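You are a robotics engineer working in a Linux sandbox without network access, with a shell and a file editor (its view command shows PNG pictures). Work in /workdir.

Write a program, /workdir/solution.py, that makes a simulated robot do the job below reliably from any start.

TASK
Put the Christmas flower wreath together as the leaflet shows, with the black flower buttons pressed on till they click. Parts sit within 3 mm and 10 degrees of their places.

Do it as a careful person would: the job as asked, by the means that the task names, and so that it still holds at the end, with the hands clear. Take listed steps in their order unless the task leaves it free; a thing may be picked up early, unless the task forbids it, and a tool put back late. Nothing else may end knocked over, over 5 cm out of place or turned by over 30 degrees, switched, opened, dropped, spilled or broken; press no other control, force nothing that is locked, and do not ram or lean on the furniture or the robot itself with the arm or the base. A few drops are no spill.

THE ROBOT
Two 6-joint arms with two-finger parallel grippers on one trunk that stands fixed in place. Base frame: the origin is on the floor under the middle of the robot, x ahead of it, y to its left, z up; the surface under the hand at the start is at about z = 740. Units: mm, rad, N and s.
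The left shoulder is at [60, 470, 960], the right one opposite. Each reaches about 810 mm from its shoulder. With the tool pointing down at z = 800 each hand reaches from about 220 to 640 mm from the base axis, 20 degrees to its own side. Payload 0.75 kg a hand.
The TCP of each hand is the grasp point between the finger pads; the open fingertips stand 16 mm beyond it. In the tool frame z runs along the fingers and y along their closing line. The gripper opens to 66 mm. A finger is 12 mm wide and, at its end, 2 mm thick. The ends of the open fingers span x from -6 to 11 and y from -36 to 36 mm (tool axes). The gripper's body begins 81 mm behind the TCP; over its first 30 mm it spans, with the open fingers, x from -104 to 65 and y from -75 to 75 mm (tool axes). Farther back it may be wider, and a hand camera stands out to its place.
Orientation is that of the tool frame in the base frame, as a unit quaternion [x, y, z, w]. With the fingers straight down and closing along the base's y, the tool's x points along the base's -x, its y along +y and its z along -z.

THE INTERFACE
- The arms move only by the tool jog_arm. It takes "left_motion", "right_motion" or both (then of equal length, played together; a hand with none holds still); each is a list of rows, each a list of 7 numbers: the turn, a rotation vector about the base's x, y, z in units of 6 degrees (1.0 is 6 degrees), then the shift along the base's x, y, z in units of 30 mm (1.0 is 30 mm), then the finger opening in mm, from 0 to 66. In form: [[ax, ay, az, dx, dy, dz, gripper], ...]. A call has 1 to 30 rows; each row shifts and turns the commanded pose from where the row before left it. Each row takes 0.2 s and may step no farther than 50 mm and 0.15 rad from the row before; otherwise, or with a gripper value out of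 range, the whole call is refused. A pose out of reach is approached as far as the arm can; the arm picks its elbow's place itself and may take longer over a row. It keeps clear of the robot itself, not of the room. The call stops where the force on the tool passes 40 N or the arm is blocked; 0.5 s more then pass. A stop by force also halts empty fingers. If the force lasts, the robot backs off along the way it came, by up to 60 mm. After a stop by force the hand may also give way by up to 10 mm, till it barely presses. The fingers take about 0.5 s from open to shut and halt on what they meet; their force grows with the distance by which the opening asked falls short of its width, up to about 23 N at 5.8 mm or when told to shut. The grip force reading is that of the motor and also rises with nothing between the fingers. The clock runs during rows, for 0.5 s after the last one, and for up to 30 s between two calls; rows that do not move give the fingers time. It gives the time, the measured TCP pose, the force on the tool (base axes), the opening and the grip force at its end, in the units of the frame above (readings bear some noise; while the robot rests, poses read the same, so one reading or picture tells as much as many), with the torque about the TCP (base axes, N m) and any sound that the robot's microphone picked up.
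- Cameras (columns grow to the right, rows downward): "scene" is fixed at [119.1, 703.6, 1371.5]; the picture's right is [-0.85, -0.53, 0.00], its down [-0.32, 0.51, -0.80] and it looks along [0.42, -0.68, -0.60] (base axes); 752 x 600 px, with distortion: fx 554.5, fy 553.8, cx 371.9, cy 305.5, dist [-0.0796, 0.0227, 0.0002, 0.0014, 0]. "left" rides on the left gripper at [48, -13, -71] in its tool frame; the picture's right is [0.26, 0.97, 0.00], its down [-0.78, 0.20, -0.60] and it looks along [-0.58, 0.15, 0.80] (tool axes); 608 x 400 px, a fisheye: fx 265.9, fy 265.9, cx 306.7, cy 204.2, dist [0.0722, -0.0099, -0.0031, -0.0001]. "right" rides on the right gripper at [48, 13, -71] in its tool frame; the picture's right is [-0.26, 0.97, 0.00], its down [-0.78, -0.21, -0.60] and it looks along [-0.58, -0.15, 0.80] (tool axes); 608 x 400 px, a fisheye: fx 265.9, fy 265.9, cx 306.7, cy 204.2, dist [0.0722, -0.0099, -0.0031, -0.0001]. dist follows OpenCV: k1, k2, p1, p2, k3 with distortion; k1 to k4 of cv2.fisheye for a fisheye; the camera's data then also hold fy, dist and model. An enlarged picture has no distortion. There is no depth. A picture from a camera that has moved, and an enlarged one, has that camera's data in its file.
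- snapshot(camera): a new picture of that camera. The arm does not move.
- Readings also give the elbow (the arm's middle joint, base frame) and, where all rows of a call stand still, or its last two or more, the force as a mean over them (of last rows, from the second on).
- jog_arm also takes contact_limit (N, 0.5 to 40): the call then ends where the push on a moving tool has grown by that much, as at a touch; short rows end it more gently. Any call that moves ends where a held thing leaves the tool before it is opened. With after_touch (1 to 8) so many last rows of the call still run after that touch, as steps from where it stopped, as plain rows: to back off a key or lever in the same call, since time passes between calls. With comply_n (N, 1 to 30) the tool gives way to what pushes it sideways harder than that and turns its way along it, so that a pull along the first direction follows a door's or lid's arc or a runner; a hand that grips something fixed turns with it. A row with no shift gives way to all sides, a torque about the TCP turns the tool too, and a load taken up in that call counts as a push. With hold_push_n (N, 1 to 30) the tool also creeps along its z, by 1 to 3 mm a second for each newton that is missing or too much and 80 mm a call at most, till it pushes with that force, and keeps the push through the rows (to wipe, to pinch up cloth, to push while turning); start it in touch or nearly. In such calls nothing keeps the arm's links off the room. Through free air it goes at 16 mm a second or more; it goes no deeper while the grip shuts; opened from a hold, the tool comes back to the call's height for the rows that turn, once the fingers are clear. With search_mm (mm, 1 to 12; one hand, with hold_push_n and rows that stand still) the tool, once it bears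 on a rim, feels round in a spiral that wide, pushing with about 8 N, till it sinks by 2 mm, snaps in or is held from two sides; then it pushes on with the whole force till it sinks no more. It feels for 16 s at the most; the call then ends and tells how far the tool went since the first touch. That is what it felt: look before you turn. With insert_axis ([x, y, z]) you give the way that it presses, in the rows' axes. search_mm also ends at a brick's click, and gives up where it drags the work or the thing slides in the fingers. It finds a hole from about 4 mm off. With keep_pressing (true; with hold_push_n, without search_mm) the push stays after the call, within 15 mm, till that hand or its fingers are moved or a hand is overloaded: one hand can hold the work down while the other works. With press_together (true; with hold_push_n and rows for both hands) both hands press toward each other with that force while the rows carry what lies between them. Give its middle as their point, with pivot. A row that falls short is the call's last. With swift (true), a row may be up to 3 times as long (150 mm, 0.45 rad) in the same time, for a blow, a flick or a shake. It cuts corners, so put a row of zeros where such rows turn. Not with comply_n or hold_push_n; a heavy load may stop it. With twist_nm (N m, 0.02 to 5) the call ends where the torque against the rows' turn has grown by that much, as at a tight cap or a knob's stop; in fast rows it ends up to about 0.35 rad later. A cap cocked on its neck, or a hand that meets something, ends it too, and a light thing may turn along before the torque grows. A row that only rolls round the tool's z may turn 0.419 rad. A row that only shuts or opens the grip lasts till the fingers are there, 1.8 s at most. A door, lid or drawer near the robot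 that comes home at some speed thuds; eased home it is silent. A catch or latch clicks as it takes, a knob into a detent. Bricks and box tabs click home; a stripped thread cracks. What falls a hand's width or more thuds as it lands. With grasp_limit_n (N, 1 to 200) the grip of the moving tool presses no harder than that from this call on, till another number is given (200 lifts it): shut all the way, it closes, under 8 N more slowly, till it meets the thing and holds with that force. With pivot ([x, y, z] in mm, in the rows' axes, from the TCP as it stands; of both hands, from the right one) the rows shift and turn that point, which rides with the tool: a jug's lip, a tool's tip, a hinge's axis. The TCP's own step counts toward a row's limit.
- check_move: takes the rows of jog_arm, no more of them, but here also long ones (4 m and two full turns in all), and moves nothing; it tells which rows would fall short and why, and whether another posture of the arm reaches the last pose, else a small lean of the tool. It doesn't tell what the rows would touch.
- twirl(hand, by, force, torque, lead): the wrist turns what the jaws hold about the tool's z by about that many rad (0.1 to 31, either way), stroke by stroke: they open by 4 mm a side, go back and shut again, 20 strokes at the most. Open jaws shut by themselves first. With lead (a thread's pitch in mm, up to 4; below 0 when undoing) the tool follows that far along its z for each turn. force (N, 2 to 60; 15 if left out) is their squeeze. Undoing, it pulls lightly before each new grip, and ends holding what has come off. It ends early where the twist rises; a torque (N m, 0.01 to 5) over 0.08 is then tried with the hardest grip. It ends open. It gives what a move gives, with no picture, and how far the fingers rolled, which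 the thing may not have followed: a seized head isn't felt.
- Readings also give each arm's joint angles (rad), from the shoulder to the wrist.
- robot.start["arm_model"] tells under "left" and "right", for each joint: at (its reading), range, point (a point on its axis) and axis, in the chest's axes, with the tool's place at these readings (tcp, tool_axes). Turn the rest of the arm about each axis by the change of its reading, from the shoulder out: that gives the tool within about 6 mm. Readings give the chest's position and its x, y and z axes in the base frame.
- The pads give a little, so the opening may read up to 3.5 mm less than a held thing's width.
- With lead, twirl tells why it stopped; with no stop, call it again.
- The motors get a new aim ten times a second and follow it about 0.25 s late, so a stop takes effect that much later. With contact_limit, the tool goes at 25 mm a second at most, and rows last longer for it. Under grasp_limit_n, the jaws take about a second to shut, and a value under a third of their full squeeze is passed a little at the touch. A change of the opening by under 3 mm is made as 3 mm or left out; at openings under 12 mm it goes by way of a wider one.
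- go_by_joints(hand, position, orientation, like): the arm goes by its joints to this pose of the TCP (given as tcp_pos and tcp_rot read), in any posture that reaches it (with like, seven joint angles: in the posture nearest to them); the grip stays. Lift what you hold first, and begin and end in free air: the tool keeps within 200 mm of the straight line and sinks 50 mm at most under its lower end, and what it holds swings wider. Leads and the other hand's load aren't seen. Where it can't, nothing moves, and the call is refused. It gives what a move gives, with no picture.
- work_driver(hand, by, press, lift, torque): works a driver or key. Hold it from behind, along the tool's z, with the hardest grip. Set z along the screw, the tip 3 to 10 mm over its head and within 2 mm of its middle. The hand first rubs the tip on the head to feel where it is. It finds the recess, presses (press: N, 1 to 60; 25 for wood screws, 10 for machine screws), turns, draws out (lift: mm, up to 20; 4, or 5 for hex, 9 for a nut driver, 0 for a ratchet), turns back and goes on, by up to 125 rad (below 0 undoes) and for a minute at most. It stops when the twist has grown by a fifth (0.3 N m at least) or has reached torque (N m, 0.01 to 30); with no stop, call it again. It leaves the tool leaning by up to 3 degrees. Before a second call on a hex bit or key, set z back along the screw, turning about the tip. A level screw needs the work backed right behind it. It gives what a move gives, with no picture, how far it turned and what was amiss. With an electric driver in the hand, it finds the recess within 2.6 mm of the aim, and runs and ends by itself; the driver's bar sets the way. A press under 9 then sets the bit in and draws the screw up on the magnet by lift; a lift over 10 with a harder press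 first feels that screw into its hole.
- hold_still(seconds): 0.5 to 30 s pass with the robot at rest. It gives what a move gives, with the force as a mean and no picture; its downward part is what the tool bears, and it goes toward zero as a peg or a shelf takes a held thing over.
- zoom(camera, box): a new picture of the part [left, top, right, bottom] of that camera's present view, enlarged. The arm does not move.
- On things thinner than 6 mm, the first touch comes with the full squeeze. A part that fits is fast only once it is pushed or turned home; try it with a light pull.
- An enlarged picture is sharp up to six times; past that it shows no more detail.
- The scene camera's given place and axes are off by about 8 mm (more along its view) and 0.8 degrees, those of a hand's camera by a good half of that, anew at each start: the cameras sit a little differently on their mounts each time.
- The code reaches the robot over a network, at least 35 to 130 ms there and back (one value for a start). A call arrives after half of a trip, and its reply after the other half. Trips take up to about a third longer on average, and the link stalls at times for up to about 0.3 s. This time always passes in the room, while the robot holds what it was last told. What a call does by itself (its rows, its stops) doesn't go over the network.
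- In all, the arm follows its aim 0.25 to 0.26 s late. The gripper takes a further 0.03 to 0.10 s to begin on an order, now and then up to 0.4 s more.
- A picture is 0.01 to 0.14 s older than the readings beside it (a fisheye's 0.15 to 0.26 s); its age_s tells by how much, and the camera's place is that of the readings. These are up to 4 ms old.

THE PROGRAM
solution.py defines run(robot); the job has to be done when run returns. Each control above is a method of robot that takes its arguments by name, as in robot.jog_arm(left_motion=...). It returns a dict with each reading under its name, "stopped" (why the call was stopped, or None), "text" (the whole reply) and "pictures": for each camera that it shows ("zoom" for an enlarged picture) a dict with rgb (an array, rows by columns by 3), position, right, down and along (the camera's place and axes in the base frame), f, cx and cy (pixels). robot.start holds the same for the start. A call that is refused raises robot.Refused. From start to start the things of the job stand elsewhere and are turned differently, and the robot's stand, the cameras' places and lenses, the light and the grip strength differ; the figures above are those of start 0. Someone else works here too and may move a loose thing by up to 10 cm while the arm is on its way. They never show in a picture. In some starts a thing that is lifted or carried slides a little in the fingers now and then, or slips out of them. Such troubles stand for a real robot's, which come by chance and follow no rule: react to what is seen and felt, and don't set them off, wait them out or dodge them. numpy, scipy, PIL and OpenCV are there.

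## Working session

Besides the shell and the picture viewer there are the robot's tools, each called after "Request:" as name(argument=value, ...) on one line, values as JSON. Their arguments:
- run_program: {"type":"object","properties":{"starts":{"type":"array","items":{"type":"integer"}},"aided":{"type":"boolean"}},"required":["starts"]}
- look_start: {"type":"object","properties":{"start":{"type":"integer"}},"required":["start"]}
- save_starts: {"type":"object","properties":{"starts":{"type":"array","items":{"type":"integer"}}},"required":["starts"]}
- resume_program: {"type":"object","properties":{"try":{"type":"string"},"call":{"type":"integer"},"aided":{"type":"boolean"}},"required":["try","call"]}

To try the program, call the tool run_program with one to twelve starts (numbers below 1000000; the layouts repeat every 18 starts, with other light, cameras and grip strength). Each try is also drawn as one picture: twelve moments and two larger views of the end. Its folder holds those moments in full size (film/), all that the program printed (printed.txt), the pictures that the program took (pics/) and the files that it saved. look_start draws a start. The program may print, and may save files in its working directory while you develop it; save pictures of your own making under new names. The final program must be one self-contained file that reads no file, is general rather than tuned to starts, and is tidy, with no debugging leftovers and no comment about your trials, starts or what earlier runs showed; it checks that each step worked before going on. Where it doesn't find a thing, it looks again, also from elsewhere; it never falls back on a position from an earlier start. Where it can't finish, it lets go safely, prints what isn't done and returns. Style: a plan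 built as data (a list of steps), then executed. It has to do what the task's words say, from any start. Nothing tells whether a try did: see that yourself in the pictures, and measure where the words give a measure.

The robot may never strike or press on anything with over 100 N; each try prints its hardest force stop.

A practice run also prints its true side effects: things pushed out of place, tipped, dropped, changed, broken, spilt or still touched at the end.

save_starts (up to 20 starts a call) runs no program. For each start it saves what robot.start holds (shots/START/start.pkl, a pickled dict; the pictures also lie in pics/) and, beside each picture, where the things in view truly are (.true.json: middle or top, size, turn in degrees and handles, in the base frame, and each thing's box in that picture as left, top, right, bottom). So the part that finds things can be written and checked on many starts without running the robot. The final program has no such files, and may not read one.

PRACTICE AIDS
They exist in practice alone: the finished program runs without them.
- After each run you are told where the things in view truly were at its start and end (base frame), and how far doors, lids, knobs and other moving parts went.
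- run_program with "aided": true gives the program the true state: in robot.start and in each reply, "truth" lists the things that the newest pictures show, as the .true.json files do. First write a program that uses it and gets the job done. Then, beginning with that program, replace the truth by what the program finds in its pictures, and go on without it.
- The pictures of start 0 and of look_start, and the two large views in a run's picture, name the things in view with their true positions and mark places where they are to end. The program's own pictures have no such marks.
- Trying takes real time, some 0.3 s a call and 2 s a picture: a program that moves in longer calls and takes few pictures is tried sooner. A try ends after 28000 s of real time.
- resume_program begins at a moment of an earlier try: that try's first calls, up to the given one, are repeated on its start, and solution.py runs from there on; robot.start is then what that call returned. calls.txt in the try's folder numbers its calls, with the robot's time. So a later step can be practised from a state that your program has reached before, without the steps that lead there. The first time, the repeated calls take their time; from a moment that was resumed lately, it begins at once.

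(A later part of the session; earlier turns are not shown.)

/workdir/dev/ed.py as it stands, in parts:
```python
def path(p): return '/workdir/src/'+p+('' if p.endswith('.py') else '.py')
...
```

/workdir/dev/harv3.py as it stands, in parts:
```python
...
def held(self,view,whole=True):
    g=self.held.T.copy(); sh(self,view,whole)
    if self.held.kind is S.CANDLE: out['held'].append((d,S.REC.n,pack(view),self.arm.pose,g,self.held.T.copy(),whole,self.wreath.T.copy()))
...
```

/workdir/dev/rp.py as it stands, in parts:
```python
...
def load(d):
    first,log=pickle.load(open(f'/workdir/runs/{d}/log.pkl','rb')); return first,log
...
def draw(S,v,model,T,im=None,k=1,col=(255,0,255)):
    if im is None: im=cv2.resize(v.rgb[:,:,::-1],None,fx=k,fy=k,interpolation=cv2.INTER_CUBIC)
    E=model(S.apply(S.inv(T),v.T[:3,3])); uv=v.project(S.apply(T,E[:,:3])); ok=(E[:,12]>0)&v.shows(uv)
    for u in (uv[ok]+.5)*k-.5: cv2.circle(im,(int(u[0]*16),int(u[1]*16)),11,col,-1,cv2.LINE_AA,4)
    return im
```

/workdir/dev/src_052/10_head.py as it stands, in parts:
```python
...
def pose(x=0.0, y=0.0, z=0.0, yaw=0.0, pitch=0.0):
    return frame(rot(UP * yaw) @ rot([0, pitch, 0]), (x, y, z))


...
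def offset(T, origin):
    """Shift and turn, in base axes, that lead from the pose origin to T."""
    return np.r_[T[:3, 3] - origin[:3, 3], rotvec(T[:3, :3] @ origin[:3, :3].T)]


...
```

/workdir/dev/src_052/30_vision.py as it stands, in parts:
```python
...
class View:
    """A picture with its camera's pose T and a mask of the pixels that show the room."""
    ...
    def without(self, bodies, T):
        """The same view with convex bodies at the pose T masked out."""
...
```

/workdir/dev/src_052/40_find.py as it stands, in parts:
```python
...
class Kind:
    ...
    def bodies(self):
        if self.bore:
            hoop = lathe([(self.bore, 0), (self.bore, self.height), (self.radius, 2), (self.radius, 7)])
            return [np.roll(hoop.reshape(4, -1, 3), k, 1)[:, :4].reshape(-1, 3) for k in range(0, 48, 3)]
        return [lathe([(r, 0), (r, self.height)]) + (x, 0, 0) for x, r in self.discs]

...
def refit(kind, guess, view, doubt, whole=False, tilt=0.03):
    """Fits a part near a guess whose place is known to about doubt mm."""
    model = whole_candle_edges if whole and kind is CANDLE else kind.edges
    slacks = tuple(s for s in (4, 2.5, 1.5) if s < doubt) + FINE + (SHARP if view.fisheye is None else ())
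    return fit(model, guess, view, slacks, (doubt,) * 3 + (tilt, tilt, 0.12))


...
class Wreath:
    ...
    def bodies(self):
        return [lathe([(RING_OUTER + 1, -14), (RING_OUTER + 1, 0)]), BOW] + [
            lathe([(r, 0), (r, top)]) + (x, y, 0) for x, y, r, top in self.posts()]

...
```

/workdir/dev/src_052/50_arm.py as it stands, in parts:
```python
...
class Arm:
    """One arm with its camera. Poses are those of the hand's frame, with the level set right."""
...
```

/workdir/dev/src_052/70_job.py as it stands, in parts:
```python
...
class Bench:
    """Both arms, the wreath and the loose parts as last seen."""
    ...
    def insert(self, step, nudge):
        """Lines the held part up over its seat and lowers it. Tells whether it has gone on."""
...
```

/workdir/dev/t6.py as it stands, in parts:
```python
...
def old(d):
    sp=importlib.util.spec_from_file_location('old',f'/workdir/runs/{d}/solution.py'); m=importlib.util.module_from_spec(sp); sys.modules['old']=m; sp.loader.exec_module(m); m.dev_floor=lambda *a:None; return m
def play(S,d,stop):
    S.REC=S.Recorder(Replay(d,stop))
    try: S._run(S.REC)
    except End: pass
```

```bash
cd /workdir; cat dev/t6.py; cat dev/xlib.py | head -40; grep -h cpu runs/050_start50*/notes.txt; ls runs/048_start416 runs/049_start416; cat runs/049_start416/printed.txt | head
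```

```text
import sys; sys.path.insert(0,'/workdir/dev')
from rp import *
import plt, importlib.util
np.set_printoptions(suppress=True,precision=2,linewidth=170)
def old(d):
    sp=importlib.util.spec_from_file_location('old',f'/workdir/runs/{d}/solution.py'); m=importlib.util.module_from_spec(sp); sys.modules['old']=m; sp.loader.exec_module(m); m.dev_floor=lambda *a:None; return m
def play(S,d,stop):
    S.REC=S.Recorder(Replay(d,stop))
    try: S._run(S.REC)
    except End: pass
import numpy as np, pickle, time, cv2
from scipy.spatial.transform import Rotation as Rot
R0=np.diag([-1.,1,-1])
def rz(d): return Rot.from_euler('z',d,degrees=True).as_matrix()
def ry(d): return Rot.from_euler('y',d,degrees=True).as_matrix()
def rx(d): return Rot.from_euler('x',d,degrees=True).as_matrix()
class X:
    def __init__(s,robot):
        s.r=robot; s.last=robot.start; s.cmd={}; s.g={}; s.log=[]
        for h in ('left','right'):
            s.cmd[h]=s.pose(h); s.g[h]=66.
    def pose(s,h):
        return np.array(s.last[h+'_tcp_pos'],float), Rot.from_quat(s.last[h+'_tcp_rot']).as_matrix()
    def jog(s,h,rows,**k):
        s.last=s.r.jog_arm(**{h+'_motion':[[float(x) for x in r] for r in rows]},**k)
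        s.log.append(('jog',h,rows,k,{a:b for a,b in s.last.items() if a not in('pictures',)}))
        return s.last
    def go(s,h,p,R=None,g=None,step=30.,wait=0,**k):
        p0,Rc=s.cmd[h]; p=np.array(p,float)
        if R is None: R=Rc
        if g is not None: s.g[h]=g
        rv=Rot.from_matrix(R@Rc.T).as_rotvec()
        n=int(max(1,np.ceil(np.linalg.norm(p-p0)/step),np.ceil(np.linalg.norm(rv)/0.13)))
        rows=[list(np.degrees(rv)/6/n)+list((p-p0)/30/n)+[s.g[h]]]*n+[[0]*6+[s.g[h]]]*wait
        for i in range(0,len(rows),30): s.jog(h,rows[i:i+30],**k)
        s.cmd[h]=(p,R)
        q,Q=s.pose(h)
        if s.last['stopped'] or np.abs(q-p).max()>15: print(h,'t',s.last['time_s'],'cmd',p.round(1),'err',(q-p).round(1),'rot',np.degrees(Rot.from_matrix(Q@R.T).as_rotvec()).round(1),'F',s.last[h+'_wrist_force'],'gap',s.last[h+'_finger_gap'],s.last['stopped'])
    def pic(s,cam,box=None,tag=''):
        r=s.r.snapshot(camera=cam) if box is None else s.r.zoom(camera=cam,box=[float(b) for b in box])
        p=r['pictures']['zoom' if box is not None else cam]
        p={k:p[k] for k in p}
        s.log.append(('pic',cam,tag,p,{a:b for a,b in s.last.items() if a not in('pictures',)}))
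        return p
    def save(s):
        pickle.dump(s.log,open('log.pkl','wb'))
CAMP={'left':np.array([48,-13,-71.]),'right':np.array([48,13,-71.])}
def proj(p,P):
    P=np.atleast_2d(P)-np.array(p['position'])
    c=np.c_[P@p['right'],P@p['down'],P@p['along']]
[1178 1688] cpu 80.00
[854 1264] cpu 52.90
[784 1139] cpu 50.48
[909 1367] cpu 57.55
runs/048_start416:
calls.txt
film
film.png
pics
printed.txt
solution.py

runs/049_start416:
calls.txt
film
film.png
pics
printed.txt
solution.py
241.1 [307.8, 54.9, 754.7] [-4.0, 8.1, 4.5] None None
243.1 [287.1, 24.8, 754.4] [-6.4, 11.7, 2.1] None None
```

```bash
cd /workdir; cat > dev/harv4.py <<'EOF'
"harv4.py run: replays a run, keeps the views over a seat (with a held part) and of reviews"
import sys; sys.path.insert(0,'/workdir/dev')
from t6 import *
import pickle
d=sys.argv[1]; S=old(d); out=[]; last={}
def pack(v):
    x=dict(v.__dict__); x['slopes']={}; x['rgb']=cv2.imencode('.png',v.rgb)[1]; x['mask']=cv2.imencode('.png',v.mask)[1]; x['T']=v.T.copy(); return x
steps=[s for st in S.PLAN for s in st]
ol,ob,pl,seated=S.Arm.look,S.Bench.observe,S.Bench.place,S.Bench.is_seated
def look(self,at=None,radius=None):
    v=ol(self,at,radius)
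    if at is None: last['v']=v; last['n']=S.REC.n; last['pose']=self.pose.copy()
    return v
def place(self,step):
    last['step']=steps.index(step); pl(self,step)
def observe(self,doubt,whole=True):
    p0=self.wreath.T
    r=ob(self,doubt,whole)
    if r:
        v=last['v']; v.T=self.arm.pose@self.arm.mount
        out.append(dict(d=d,n=last['n'],what='hover' if doubt>3 else 'low' if whole else 'down',step=last['step'],view=pack(v),ring=self.wreath.T.copy(),held=self.arm.pose@self.held.T,done=[steps.index(s) for s in self.wreath.done]))
    return r
def seat(self,step,view):
    r=seated(self,step,view)
    if last.get('sn')!=S.REC.n:
        last['sn']=S.REC.n
        out.append(dict(d=d,n=S.REC.n,what=sys._getframe(1).f_code.co_name+':'+sys._getframe(2).f_code.co_name,step=steps.index(step),view=pack(view),ring=self.wreath.T.copy(),held=None,done=[steps.index(s) for s in self.wreath.done]))
    return r
S.Arm.look,S.Bench.observe,S.Bench.place,S.Bench.is_seated=look,observe,place,seat
play(S,d,None)
pickle.dump(out,open(f'/workdir/dev/k_{d}.pkl','wb')); print(d,len(out),S.REC.n)
EOF
export OMP_NUM_THREADS=1 OPENBLAS_NUM_THREADS=1; time (ls runs | grep ^050 | xargs -P2 -n1 python dev/harv4.py)
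```

```text
The wreath is complete.
050_start506 91 854
The wreath is complete.
050_start504 137 1178
The wreath is complete.
050_start507 87 784
The wreath is complete.
050_start508 99 909
The wreath is complete.
050_start511 101 1132
The wreath is complete.
050_start512 90 894
The wreath is complete.
050_start513 116 1136
The wreath is complete.
050_start514 97 1143
The wreath is complete.
050_start516 88 1062
The wreath is complete.
050_start517 97 984
The wreath is complete.
050_start521 115 1028
The wreath is complete.
050_start519 106 1127
real	6m55.404s
user	13m26.304s
sys	0m7.116s
```

```bash
cd /workdir; cat > dev/t26.py <<'EOF'
import sys; sys.path.insert(0,'/workdir/dev')
from t6 import *
import pickle,glob,collections
S=old('050_start504'); S.note=lambda *a:None
steps=[s for st in S.PLAN for s in st]
def unpack(x):
    v=S.View.__new__(S.View); v.__dict__.update(x); v.slopes={}; v.rgb=cv2.imdecode(x['rgb'],1); v.mask=cv2.imdecode(x['mask'],0); return v
def data():
    for f in sorted(glob.glob('/workdir/dev/k_050*.pkl')):
        yield from pickle.load(open(f,'rb'))
def test(kind,seat,v):
    f=S.refit(kind,seat,v,3); e=S.offset(f.T,seat)
    return f.quality,f.support,f.support/max(f.quality,1e-6),np.linalg.norm(e[:2]),abs(e[2]),np.degrees(np.linalg.norm(e[3:]))
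if __name__=='__main__':
    R=collections.defaultdict(list)
    for r in data():
        if r['held'] is None or r['what']=='down': continue
        st=steps[r['step']]; v=unpack(r['view']).without(st.kind.bodies(),r['held'])
        if st.kind in (S.FLOWER,S.BUTTON,S.CANDLE):
            b=steps[r['step']-4]; R[r['what'],b.kind.name,'there'].append(test(b.kind,r['ring']@b.seat,v))
        if st.kind in (S.LEAF,S.FLOWER,S.COLLAR):
            R[r['what'],st.kind.name,'absent'].append(test(st.kind,r['ring']@st.seat,v))
    for k in sorted(R):
        a=np.array(R[k]); print(k,len(a))
        for i,n in enumerate(['q','sup','exp','xy','z','rot']): print('   ',n,np.percentile(a[:,i],[0,5,50,95,100]))
EOF
time python dev/t26.py
```

```text
('hover', 'collar', 'absent') 57
    q [0.02 0.04 0.07 0.13 0.17]
    sup [ 1.88  3.81  7.55 13.33 24.13]
    exp [ 72.9   78.16 107.2  210.28 277.8 ]
    xy [0.12 0.41 1.35 2.4  3.25]
    z [0.02 0.09 0.51 0.99 1.18]
    rot [0.16 0.18 1.4  4.62 8.22]
('hover', 'collar', 'there') 57
    q [0.49 0.52 0.6  0.67 0.7 ]
    sup [ 79.96  89.91 125.75 149.1  156.07]
    exp [139.2  143.8  211.7  236.24 257.6 ]
    xy [0.01 0.19 0.5  0.84 0.92]
    z [0.09 0.39 0.71 1.34 1.56]
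    rot [0.11 0.29 0.62 1.4  2.61]
('hover', 'flower', 'absent') 67
    q [0.   0.   0.08 0.22 0.27]
    sup [ 0.    0.05  3.72  9.71 18.69]
    exp [  0.     9.52  35.6   97.26 195.4 ]
    xy [0.   0.1  1.26 2.67 3.11]
    z [0.   0.   0.12 0.62 1.54]
    rot [0.   0.1  1.06 3.29 7.48]
('hover', 'flower', 'there') 48
    q [0.85 0.88 0.93 0.96 0.97]
    sup [110.31 122.23 140.87 161.64 175.17]
    exp [123.2  129.37 151.85 171.74 184.6 ]
    xy [0.02 0.14 0.37 0.7  0.78]
    z [0.12 0.22 0.58 1.15 1.28]
    rot [0.09 0.18 0.46 1.23 3.05]
('hover', 'leaf pair', 'absent') 52
    q [0.   0.   0.04 0.24 0.58]
    sup [0.   0.   0.58 3.13 6.6 ]
    exp [ 0.    0.    6.75 33.37 53.1 ]
    xy [0.   0.   0.2  1.31 1.56]
    z [0.   0.   0.01 0.16 0.24]
    rot [0.   0.   0.06 2.16 3.55]
('hover', 'leaf pair', 'there') 67
    q [0.01 0.03 0.73 0.81 0.84]
    sup [ 0.45  1.57 43.56 70.38 94.33]
    exp [ 31.9   40.53  62.3   99.34 160.9 ]
    xy [0.04 0.12 0.42 0.83 1.39]
    z [0.03 0.1  0.75 1.26 1.49]
    rot [0.06 0.17 0.77 2.74 3.54]
('low', 'collar', 'absent') 68
    q [0.07 0.13 0.21 0.37 0.4 ]
    sup [ 3.34  3.56  4.43  6.22 10.49]
    exp [ 10.    11.61  20.65  44.94 135.1 ]
    xy [0.25 0.48 0.95 1.59 1.92]
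    z [0.01 0.1  0.34 0.6  1.8 ]
    rot [0.   0.01 0.15 2.33 4.1 ]
('low', 'collar', 'there') 89
    q [0.47 0.52 0.6  0.66 0.69]
    sup [102.01 110.07 126.   138.21 149.94]
    exp [186.  197.2 208.6 218.2 219.4]
    xy [0.07 0.21 0.46 0.73 1.03]
    z [0.   0.06 0.36 0.76 0.88]
    rot [0.1  0.18 0.46 1.16 2.58]
('low', 'flower', 'absent') 92
    q [0.   0.   0.01 0.16 0.21]
    sup [0.   0.   0.09 2.76 5.46]
    exp [ 0.    0.    7.2  27.37 34.1 ]
    xy [0.   0.   0.09 1.79 2.36]
    z [0.   0.   0.01 0.27 0.46]
    rot [0.   0.   0.05 1.48 3.37]
('low', 'flower', 'there') 57
    q [0.87 0.88 0.94 0.98 0.98]
    sup [ 78.11  79.97  92.27 100.35 103.44]
    exp [ 84.3   87.9   99.   106.98 108.7 ]
    xy [0.04 0.12 0.43 0.77 0.83]
    z [0.12 0.21 0.46 0.88 1.  ]
    rot [0.06 0.17 0.39 1.15 3.15]
('low', 'leaf pair', 'absent') 75
    q [0.   0.   0.   0.11 0.35]
    sup [0.   0.   0.   0.3  1.06]
    exp [0.   0.   0.   5.28 8.3 ]
    xy [0.   0.   0.   0.62 1.88]
    z [0.   0.   0.   0.06 0.1 ]
    rot [0.   0.   0.   0.2  1.65]
('low', 'leaf pair', 'there') 92
    q [0.01 0.13 0.77 0.89 0.95]
    sup [ 0.5   4.68 35.05 46.34 53.51]
    exp [30.4  32.2  45.15 63.73 71.  ]
    xy [0.02 0.12 0.45 0.93 2.35]
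    z [0.01 0.06 0.48 1.65 1.87]
    rot [0.03 0.15 0.54 2.58 3.62]
real	0m12.204s
user	0m12.109s
sys	0m0.280s
```

```bash
cd /workdir; cat > dev/t27.py <<'EOF'
from t26 import *
ims=[]
for r in data():
    if r['held'] is None or r['what']=='down': continue
    st=steps[r['step']]
    if st.kind is not S.FLOWER: continue
    v=unpack(r['view']).without(st.kind.bodies(),r['held']); b=steps[r['step']-4]
    t=test(b.kind,r['ring']@b.seat,v)
    if t[0]<0.6 or t[1]<25:
        print(r['d'],r['n'],r['what'],r['step'],np.array(t))
        if r['what']=='hover':
            im=draw(S,v,b.kind.edges,r['ring']@b.seat,k=2)[0:500,350:950]; cv2.putText(im,f"{r['d']} {r['n']} q{t[0]:.2f}",(3,22),0,0.7,(0,255,255),2); ims.append(im)
while len(ims)%3: ims.append(0*ims[0])
cv2.imwrite('/tmp/m1.png',np.vstack([np.hstack(ims[i:i+3]) for i in range(0,len(ims),3)]))
EOF
cd dev; python t27.py
```

```text
050_start504 276 low 4 [ 0.67 23.74 35.4   0.45  1.4   0.23]
050_start504 283 hover 4 [ 0.52 30.81 59.3   0.34  0.89  0.94]
050_start504 286 low 4 [ 0.61 21.22 35.    0.38  0.8   0.43]
050_start504 293 hover 4 [ 0.56 45.07 80.9   0.42  0.52  1.19]
050_start504 309 hover 4 [ 0.59 39.06 66.4   0.71  0.97  1.26]
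050_start504 331 hover 5 [ 0.56 28.18 49.9   0.39  0.83  1.13]
050_start504 337 low 5 [ 0.64 21.19 33.2   0.14  0.11  0.64]
050_start504 424 hover 7 [ 0.53 43.6  82.3   0.38  0.98  2.8 ]
050_start504 427 low 7 [ 0.55 26.98 49.4   0.15  1.59  2.27]
050_start504 434 hover 7 [ 0.4  36.58 91.7   0.48  1.19  2.93]
050_start504 437 low 7 [ 0.54 28.61 52.5   0.13  1.86  2.23]
050_start504 441 low 7 [ 0.55 27.28 49.4   0.07  1.83  2.01]
050_start504 461 hover 6 [ 0.03  1.36 45.1   0.8   0.12  2.15]
050_start504 464 low 6 [ 0.04  1.58 38.5   1.47  0.15  2.9 ]
050_start504 472 hover 6 [ 0.04  1.89 47.5   1.37  0.2   2.6 ]
050_start504 474 low 6 [ 0.04  1.63 39.1   1.46  0.16  2.99]
050_start504 482 hover 6 [ 0.01  0.79 62.2   0.33  0.03  0.06]
050_start504 486 low 6 [ 0.01  0.5  37.1   0.46  0.08  1.05]
050_start504 493 hover 6 [ 0.01  0.45 42.    0.36  0.05  0.46]
050_start504 495 low 6 [ 0.13  4.26 33.8   1.93  0.21  3.39]
050_start504 503 hover 6 [ 0.03  1.44 52.4   0.71  0.11  1.71]
050_start504 507 low 6 [ 0.04  1.88 42.2   1.02  0.09  2.1 ]
050_start504 514 hover 6 [ 0.03  1.86 68.7   1.39  0.1   0.97]
050_start504 516 low 6 [ 0.13  5.02 38.3   2.35  0.2   2.95]
050_start504 629 hover 6 [ 0.54 22.69 42.3   1.03  0.96  1.29]
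050_start504 633 low 6 [ 0.52 16.69 32.2   0.85  0.11  0.87]
050_start508 267 hover 4 [ 0.68 21.58 31.9   0.72  0.14  0.6 ]
050_start508 296 low 5 [ 0.66 23.64 35.9   0.59  0.86  0.39]
050_start508 298 low 5 [ 0.73 24.19 33.2   0.47  0.02  0.18]
050_start508 372 hover 6 [ 0.61 21.78 35.7   0.2   0.06  1.61]
050_start508 378 low 6 [ 0.69 22.82 33.2   0.29  0.01  1.54]
050_start513 396 low 6 [ 0.73 22.24 30.4   0.26  0.3   1.46]
050_start513 398 low 6 [ 0.65 24.27 37.3   0.41  0.58  1.77]
050_start513 405 hover 6 [  0.58  63.05 108.3    0.45   0.58   1.7 ]
050_start513 422 hover 6 [  0.59  94.33 160.9    0.64   0.21   1.49]
050_start516 520 hover 7 [  0.58  70.89 122.4    0.45   0.3    0.5 ]
```

View /tmp/m1.png

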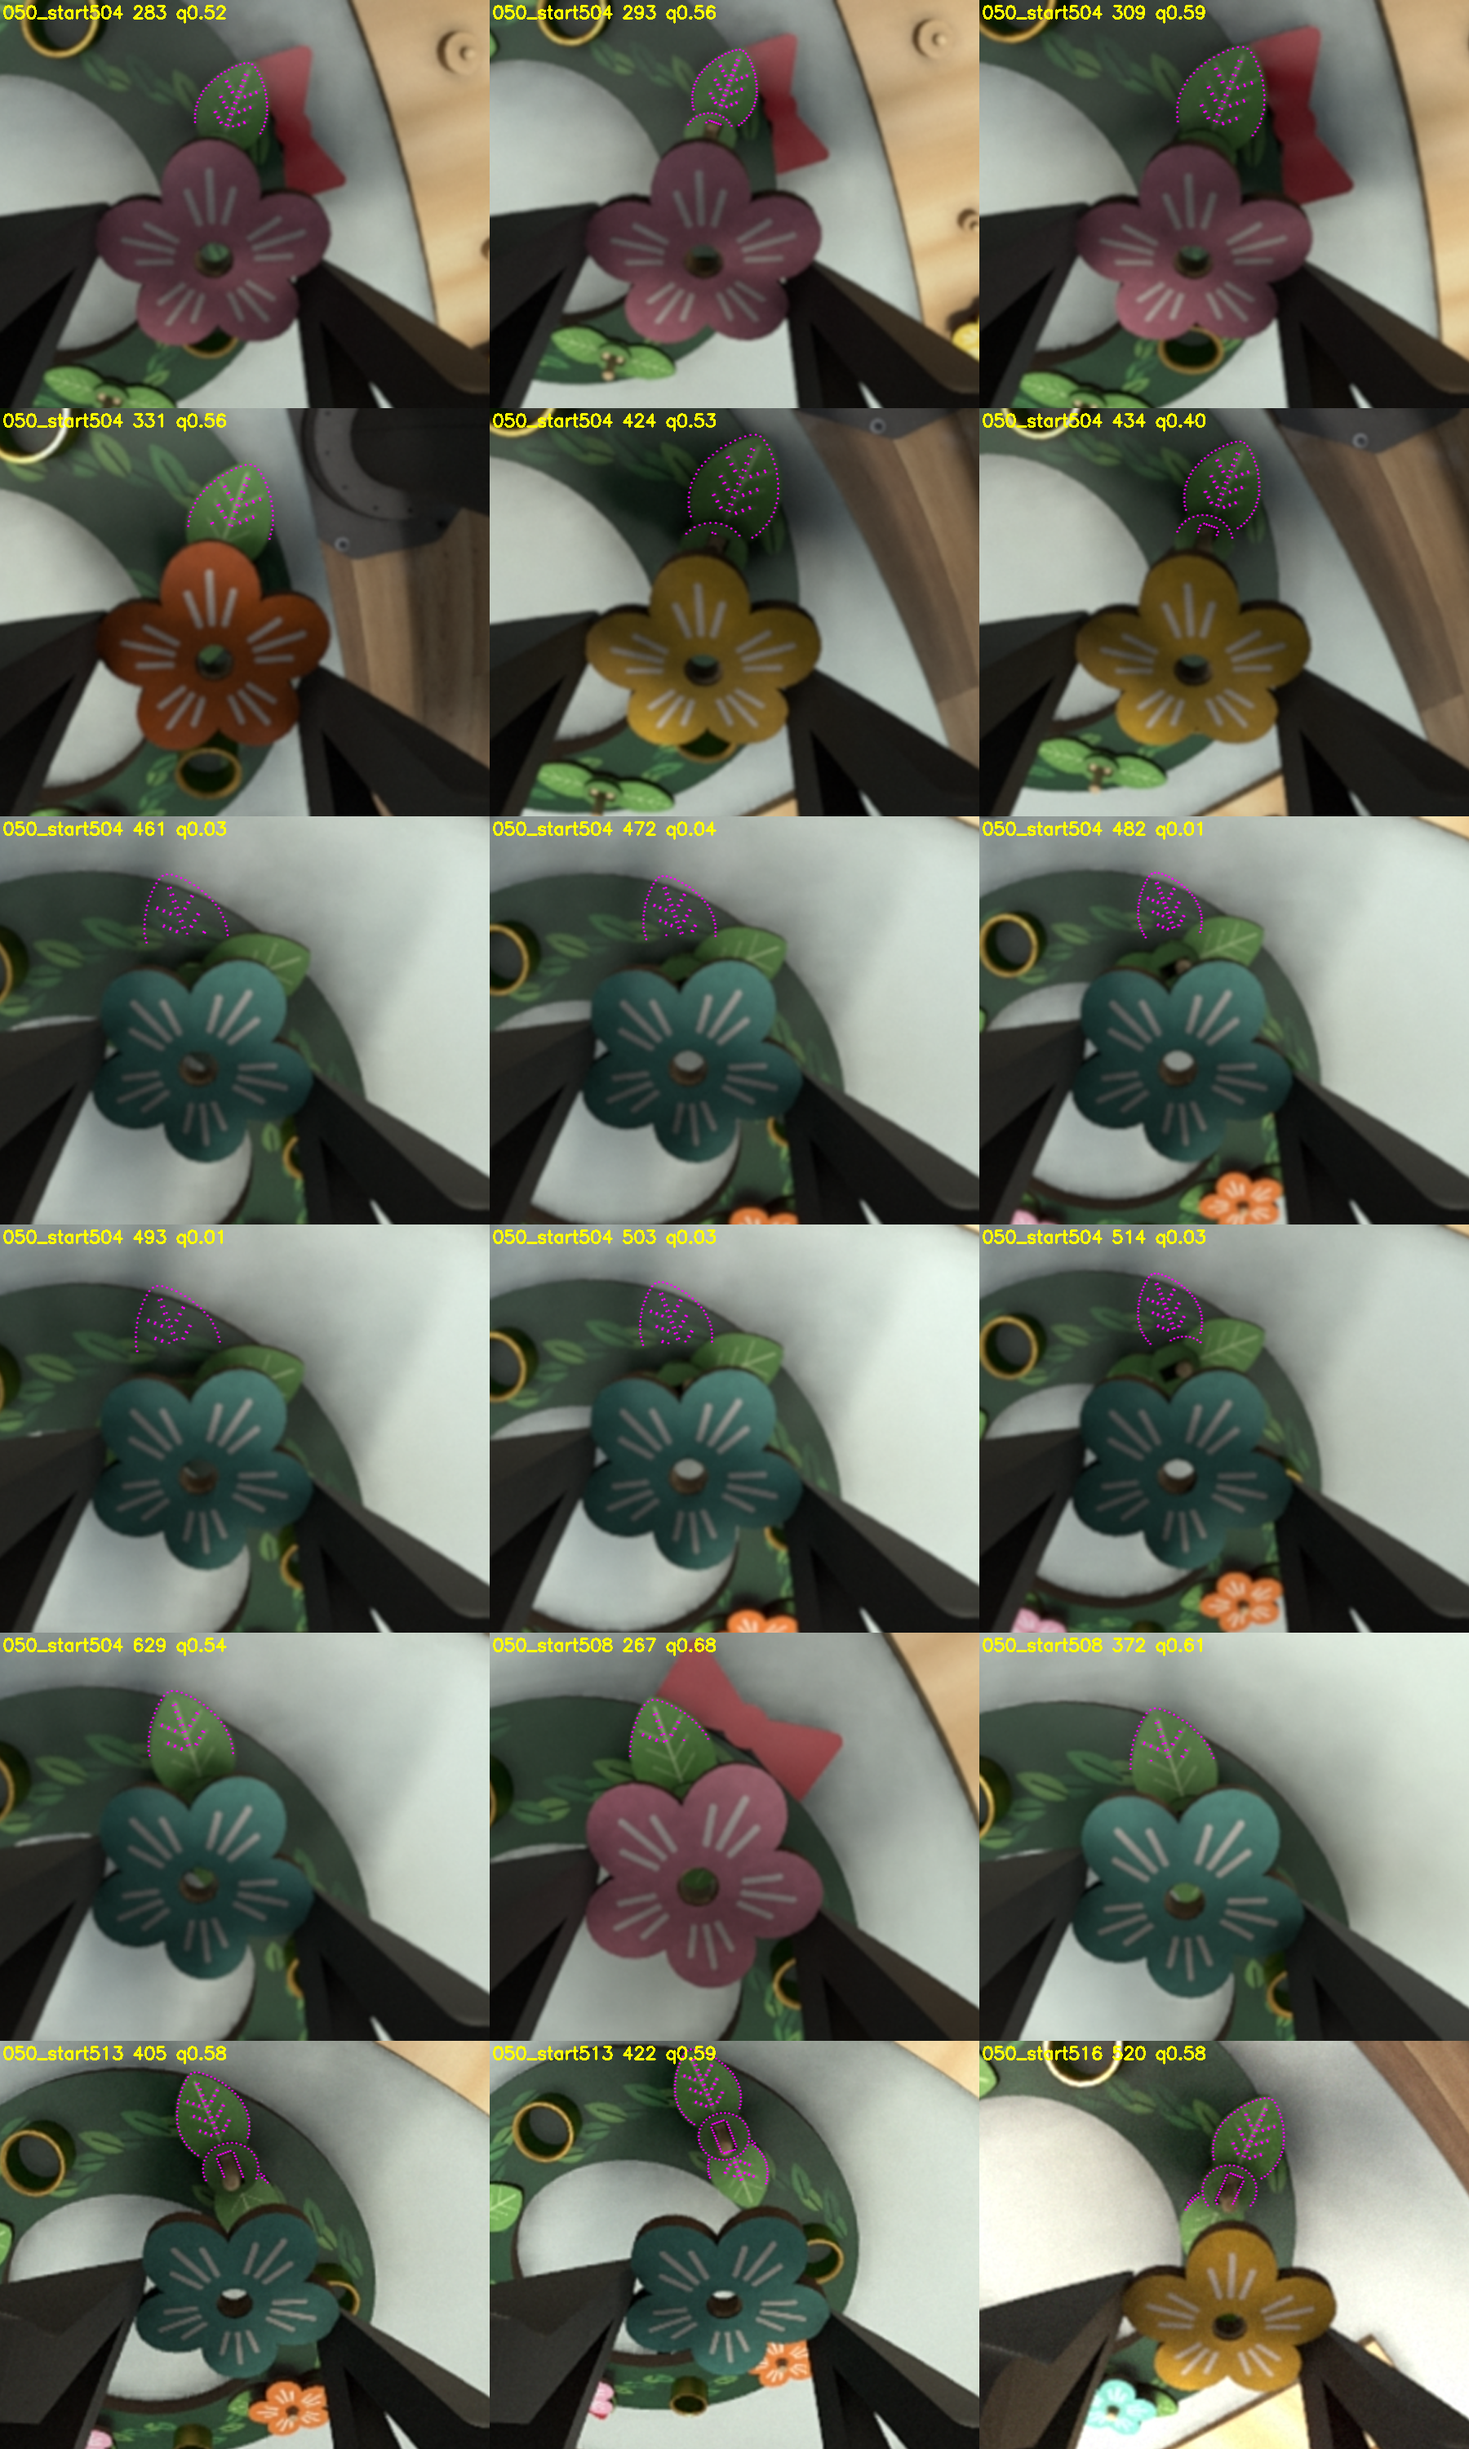

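```bash
cd /workdir; cp solution.py dev/solution_052.py; cat > solution.py <<'EOF'
def run(robot):
    def show(r):
        t = r.get("truth") or []
        print(r.get("time_s"), r.get("heard"), [(x.get("middle"), x.get("turn_deg", x.get("turn"))) for x in t if "leaf" in str(x.get("name")) or "ring" in str(x.get("name"))])
    print([k for k in robot.start], (robot.start.get("truth") or [None])[0])
    show(robot.start)
    for k in range(14):
        show(robot.snapshot(camera="left"))
    for k in range(3):
        show(robot.hold_still(seconds=1))
        show(robot.snapshot(camera="scene"))
EOF
```

```text
(no output)
```

Request:
resume_program(try="052_start727", call=358, aided=true)

```text
start 727: the program ran to its end; ended at 522 s after 20 calls; force stops 0; side effects: none; picture: runs/053_start727/film.png
truly, at the start (base frame, mm): wreath ring middle [479.0, 57.0, 759.0], turned 16.0 degrees; wooden leaf pair middle [412.0, 479.0, 760.0], turned 178.0 degrees; pink wooden flower middle [580.0, 411.0, 760.0], turned 88.0 degrees; holly collar middle [391.0, -186.0, 761.0], turned 120.0 degrees; red battery candle middle [566.0, -151.0, 794.0], turned 90.0 degrees; wooden leaf pair middle [410.0, 415.0, 760.0], turned 178.0 degrees; orange wooden flower middle [505.0, 477.0, 760.0], turned 113.0 degrees; holly collar middle [392.0, -286.0, 761.0], turned 120.0 degrees; red battery candle middle [566.0, -207.0, 794.0], turned 90.0 degrees; wooden leaf pair middle [407.0, 351.0, 760.0], turned 178.0 degrees; teal wooden flower middle [500.0, 349.0, 760.0], turned 138.0 degrees; holly collar middle [481.0, -185.0, 761.0], turned 120.0 degrees; red battery candle middle [566.0, -263.0, 794.0], turned 90.0 degrees; wooden leaf pair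 middle [405.0, 287.0, 760.0], turned 178.0 degrees; yellow wooden flower middle [573.0, 282.0, 760.0], turned 163.0 degrees; holly collar middle [482.0, -285.0, 761.0], turned 120.0 degrees
truly, at the end (base frame, mm): wreath ring middle [437.0, 69.0, 759.0], turned -117.0 degrees; wooden leaf pair middle [548.0, 204.0, 744.0], turned -51.0 degrees; pink wooden flower middle [361.0, 109.0, 766.0], turned 81.0 degrees; holly collar middle [391.0, -186.0, 761.0], turned 120.0 degrees; red battery candle middle [566.0, -151.0, 794.0], turned 90.0 degrees; wooden leaf pair middle [534.0, 20.0, 758.0], turned 23.0 degrees; orange wooden flower middle [403.0, -24.0, 766.0], turned -117.0 degrees; holly collar middle [392.0, -286.0, 761.0], turned 120.0 degrees; red battery candle middle [566.0, -207.0, 794.0], turned 90.0 degrees; wooden leaf pair middle [361.0, 108.0, 758.0], turned -157.0 degrees; teal wooden flower middle [500.0, 349.0, 760.0], turned 138.0 degrees; holly collar middle [481.0, -185.0, 761.0], turned 120.0 degrees; red battery candle middle [566.0, -263.0, 794.0], turned 90.0 degrees; wooden leaf pair middle [403.0, -22.0, 758.0], turned 113.0 degrees; yellow wooden flower middle [573.0, 282.0, 760.0], turned 163.0 degrees; holly collar middle [482.0, -285.0, 761.0], turned 120.0 degrees
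['stopped', 'text', 'time_s', 'left_tcp_pos', 'left_tcp_rot', 'left_wrist_force', 'left_moment', 'left_finger_gap', 'left_gripper_force', 'left_joint angles', 'left_elbow', 'right_tcp_pos', 'right_tcp_rot', 'right_wrist_force', 'right_moment', 'right_finger_gap', 'right_gripper_force', 'right_joint angles', 'right_elbow', "left joints allow a turn about the tool's z of", 'chest position', 'chest axes', 'truth', 'pictures', 'arm_model'] {'name': 'wreath ring', 'centre': [437.0, 69.0, 759.0], 'size': [245.0, 267.0, 37.0], 'yaw': -117.0, 'tilt': 0, 'foot_top_z': [740.0, 777.0]}
516.5 None [(None, None), (None, None), (None, None), (None, None), (None, None)]
None None [(None, None), (None, None), (None, None), (None, None), (None, None)]
None None [(None, None), (None, None), (None, None), (None, None), (None, None)]
None None [(None, None), (None, None), (None, None), (None, None), (None, None)]
None None [(None, None), (None, None), (None, None), (None, None), (None, None)]
None None [(None, None), (None, None), (None, None), (None, None), (None, None)]
None None [(None, None), (None, None), (None, None), (None, None), (None, None)]
None None [(None, None), (None, None), (None, None), (None, None), (None, None)]
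None None [(None, None), (None, None), (None, None), (None, None), (None, None)]
None None [(None, None), (None, None), (None, None), (None, None), (None, None)]
None None [(None, None), (None, None), (None, None), (None, None), (None, None)]
None None [(None, None), (None, None), (None, None), (None, None), (None, None)]
None None [(None, None), (None, None), (None, None), (None, None), (None, None)]
None None [(None, None), (None, None), (None, None), (None, None), (None, None)]
None None [(None, None), (None, None), (None, None), (None, None), (None, None)]
519.0 None [(None, None), (None, None), (None, None), (None, None), (None, None)]
None None [(None, None), (None, None), (None, None), (None, None), (None, None)]
520.6 None [(None, None), (None, None), (None, None), (None, None), (None, None)]
None None [(None, None), (None, None), (None, None), (None, None), (None, None)]
522.2 None [(None, None), (None, None), (None, None), (None, None), (None, None)]
None None [(None, None), (None, None), (None, None), (None, None), (None, None)]
```

```bash
cd /workdir; cp dev/solution_052.py solution.py; ls runs/053_start727/pics | grep png | sort -n | tail -22 | tr '\n' ' '; python - <<'EOF'
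import cv2,numpy as np,glob,os
fs=sorted(glob.glob('runs/053_start727/pics/*left.png'),key=lambda f:int(os.path.basename(f).split('_')[0]))[-15:]
ims=[]
for f in fs:
    c=cv2.imread(f)[0:260,360:608]; c=cv2.resize(c,None,fx=1.5,fy=1.5,interpolation=cv2.INTER_CUBIC)
    cv2.putText(c,os.path.basename(f)[:-4],(3,22),0,0.8,(0,255,255),2); ims.append(c)
cv2.imwrite('/tmp/m1.png',np.vstack([np.hstack(ims[i:i+5]) for i in (0,5,10)]))
EOF
```

```text
405_left.png 406_left.png 407_left.png 408_left.png 409_left.png 410_left.png 411_left.png 412_left.png 413_left.png 414_left.png 415_left.png 416_left.png 417_left.png 418_left.png 420_scene.png 422_scene.png 424_scene.png Traceback (most recent call last):
  File "<stdin>", line 7, in <module>
    return _nx.concatenate(arrs, 0, dtype=dtype, casting=casting)
           ~~~~~~~~~~~~~~~^^^^^^^^^^^^^^^^^^^^^^^^^^^^^^^^^^^^^^^
ValueError: all the input array dimensions except for the concatenation axis must match exactly, but along dimension 1, the array at index 0 has size 1860 and the array at index 2 has size 1488
```

View /tmp/m1.png

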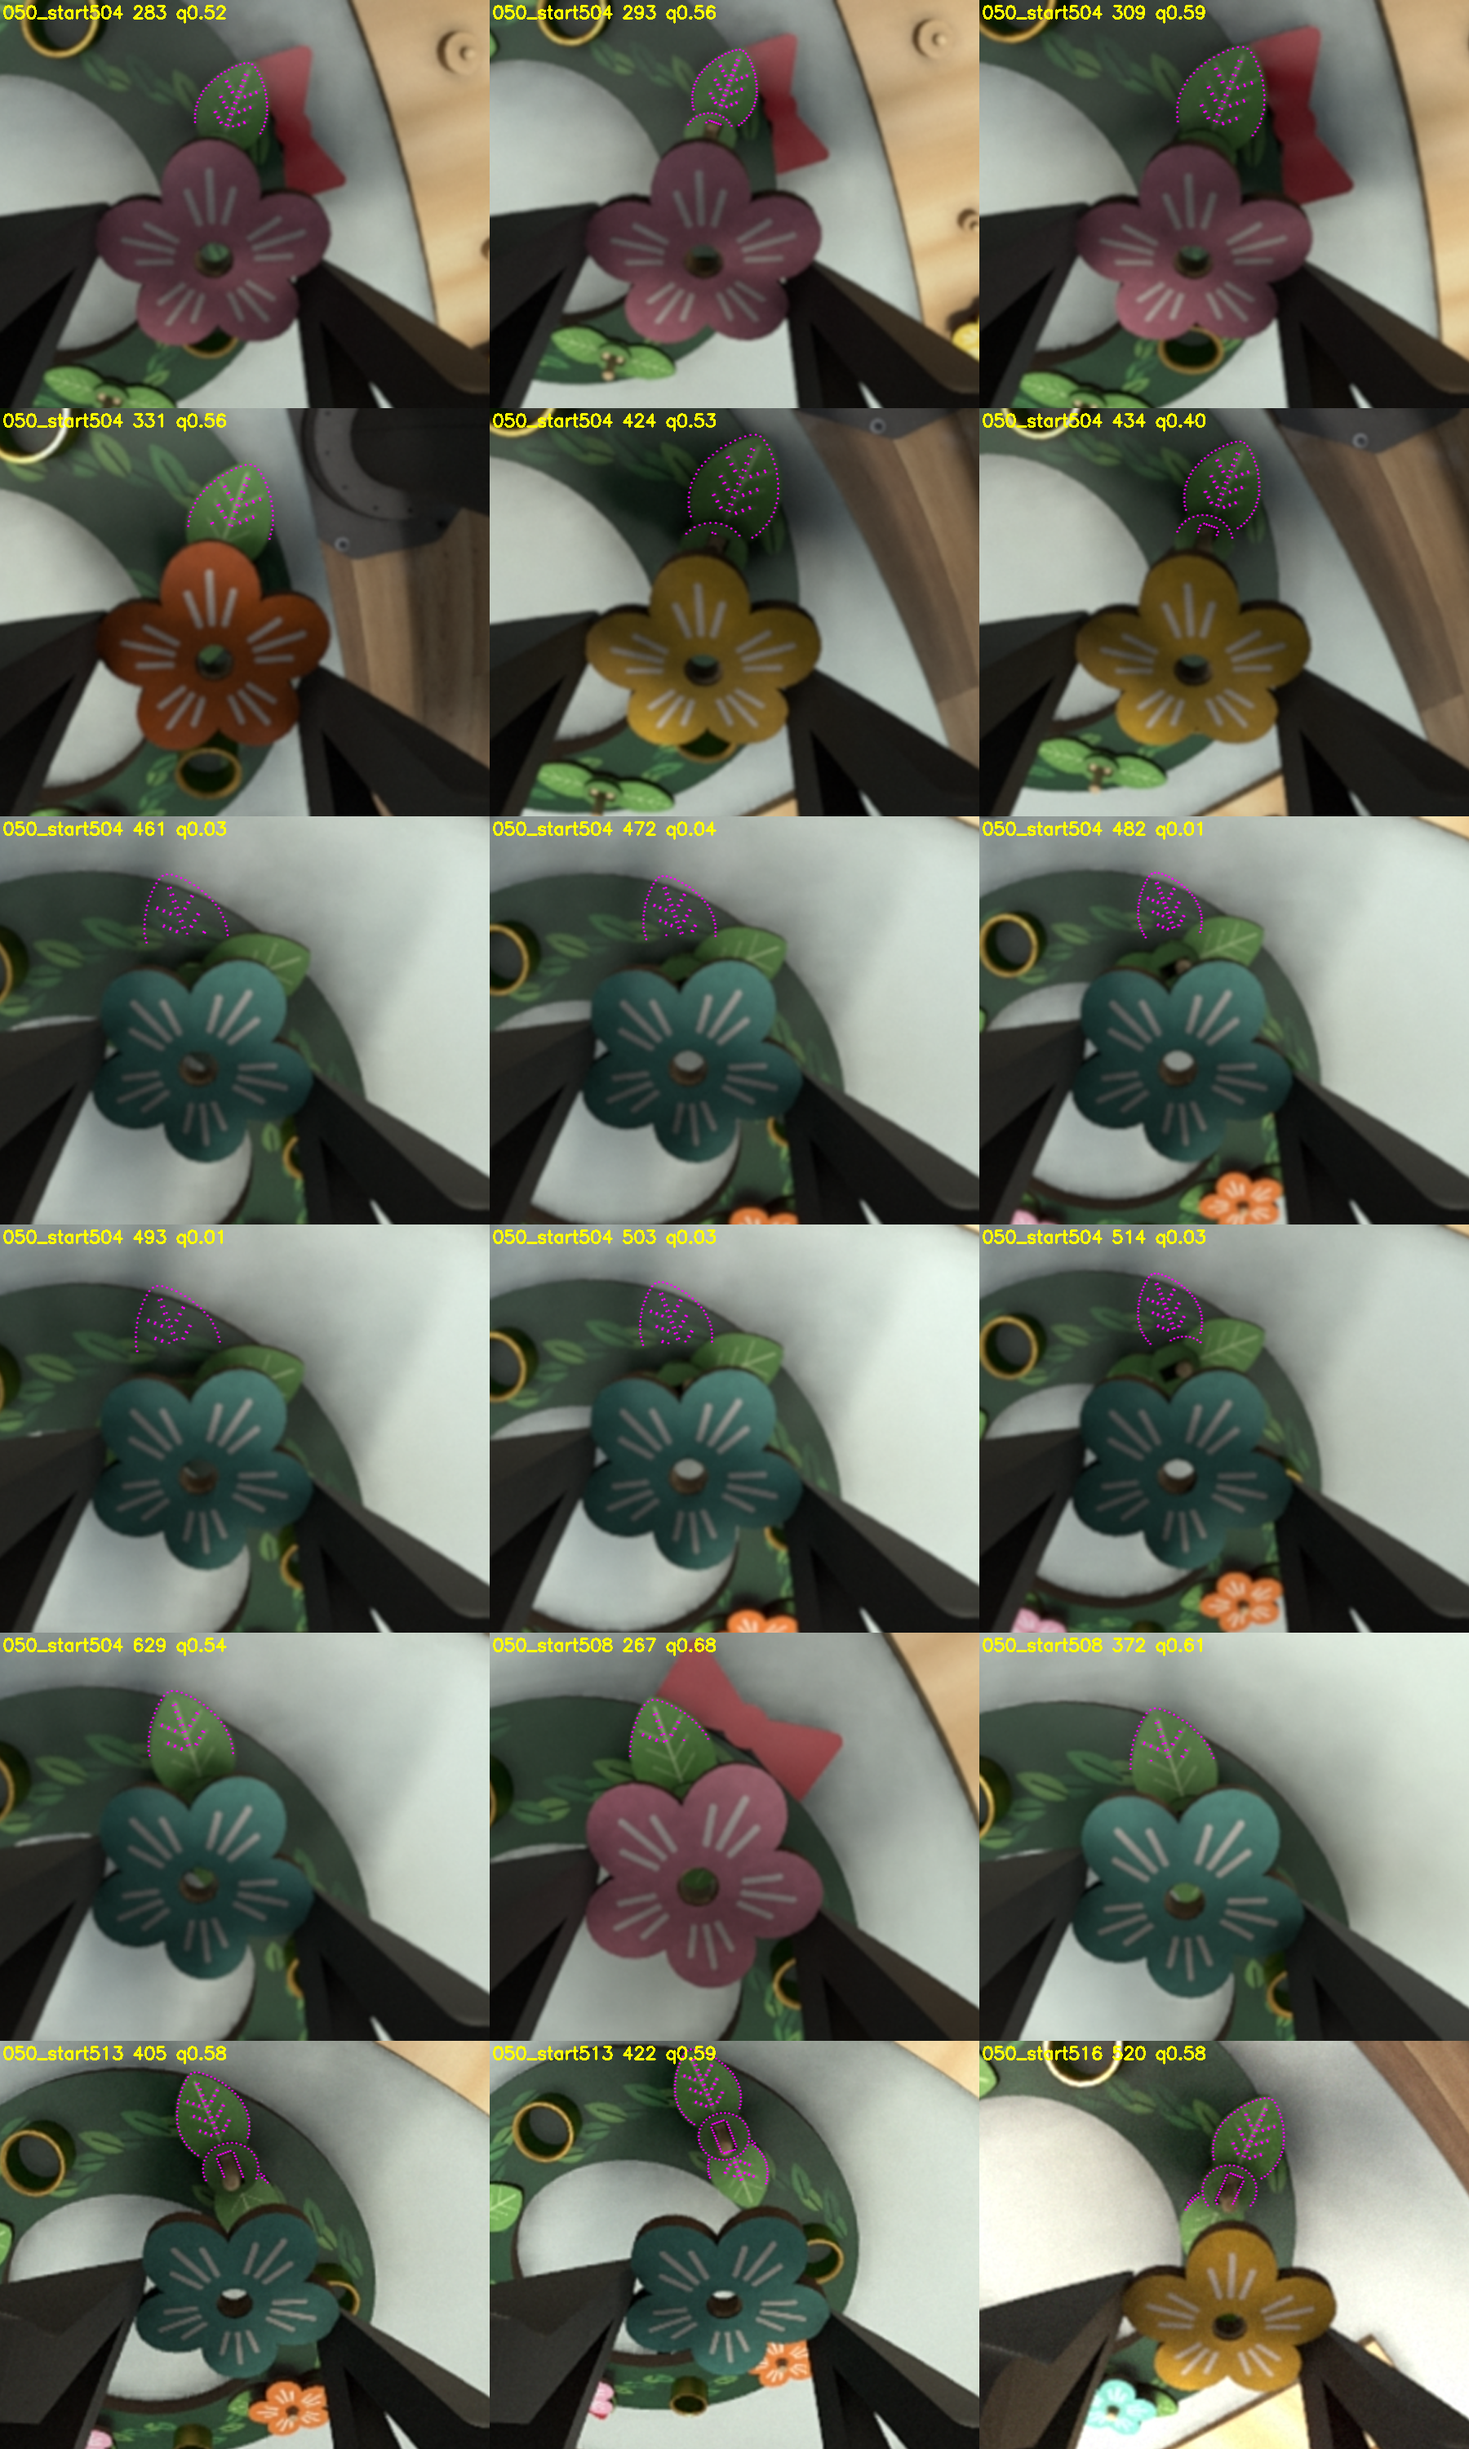

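```bash
cd /workdir; python - <<'EOF'
import cv2,numpy as np,glob,os
fs=sorted(glob.glob('runs/053_start727/pics/*left.png'),key=lambda f:int(os.path.basename(f).split('_')[0]))[:6]
ims=[]
for f in fs:
    c=cv2.imread(f)[0:260,360:608]
    cv2.putText(c,os.path.basename(f)[:-4],(3,22),0,0.7,(0,255,255),2); ims.append(c)
cv2.imwrite('/tmp/m2.png',np.hstack(ims))
EOF
cat runs/053_start727/calls.txt | tail -21 | head -8
```

```text
358 516.5 s jog_arm
359 516.6 s snapshot
360 516.6 s snapshot
361 516.7 s snapshot
362 516.8 s snapshot
363 516.8 s snapshot
364 516.9 s snapshot
365 517.0 s snapshot
```

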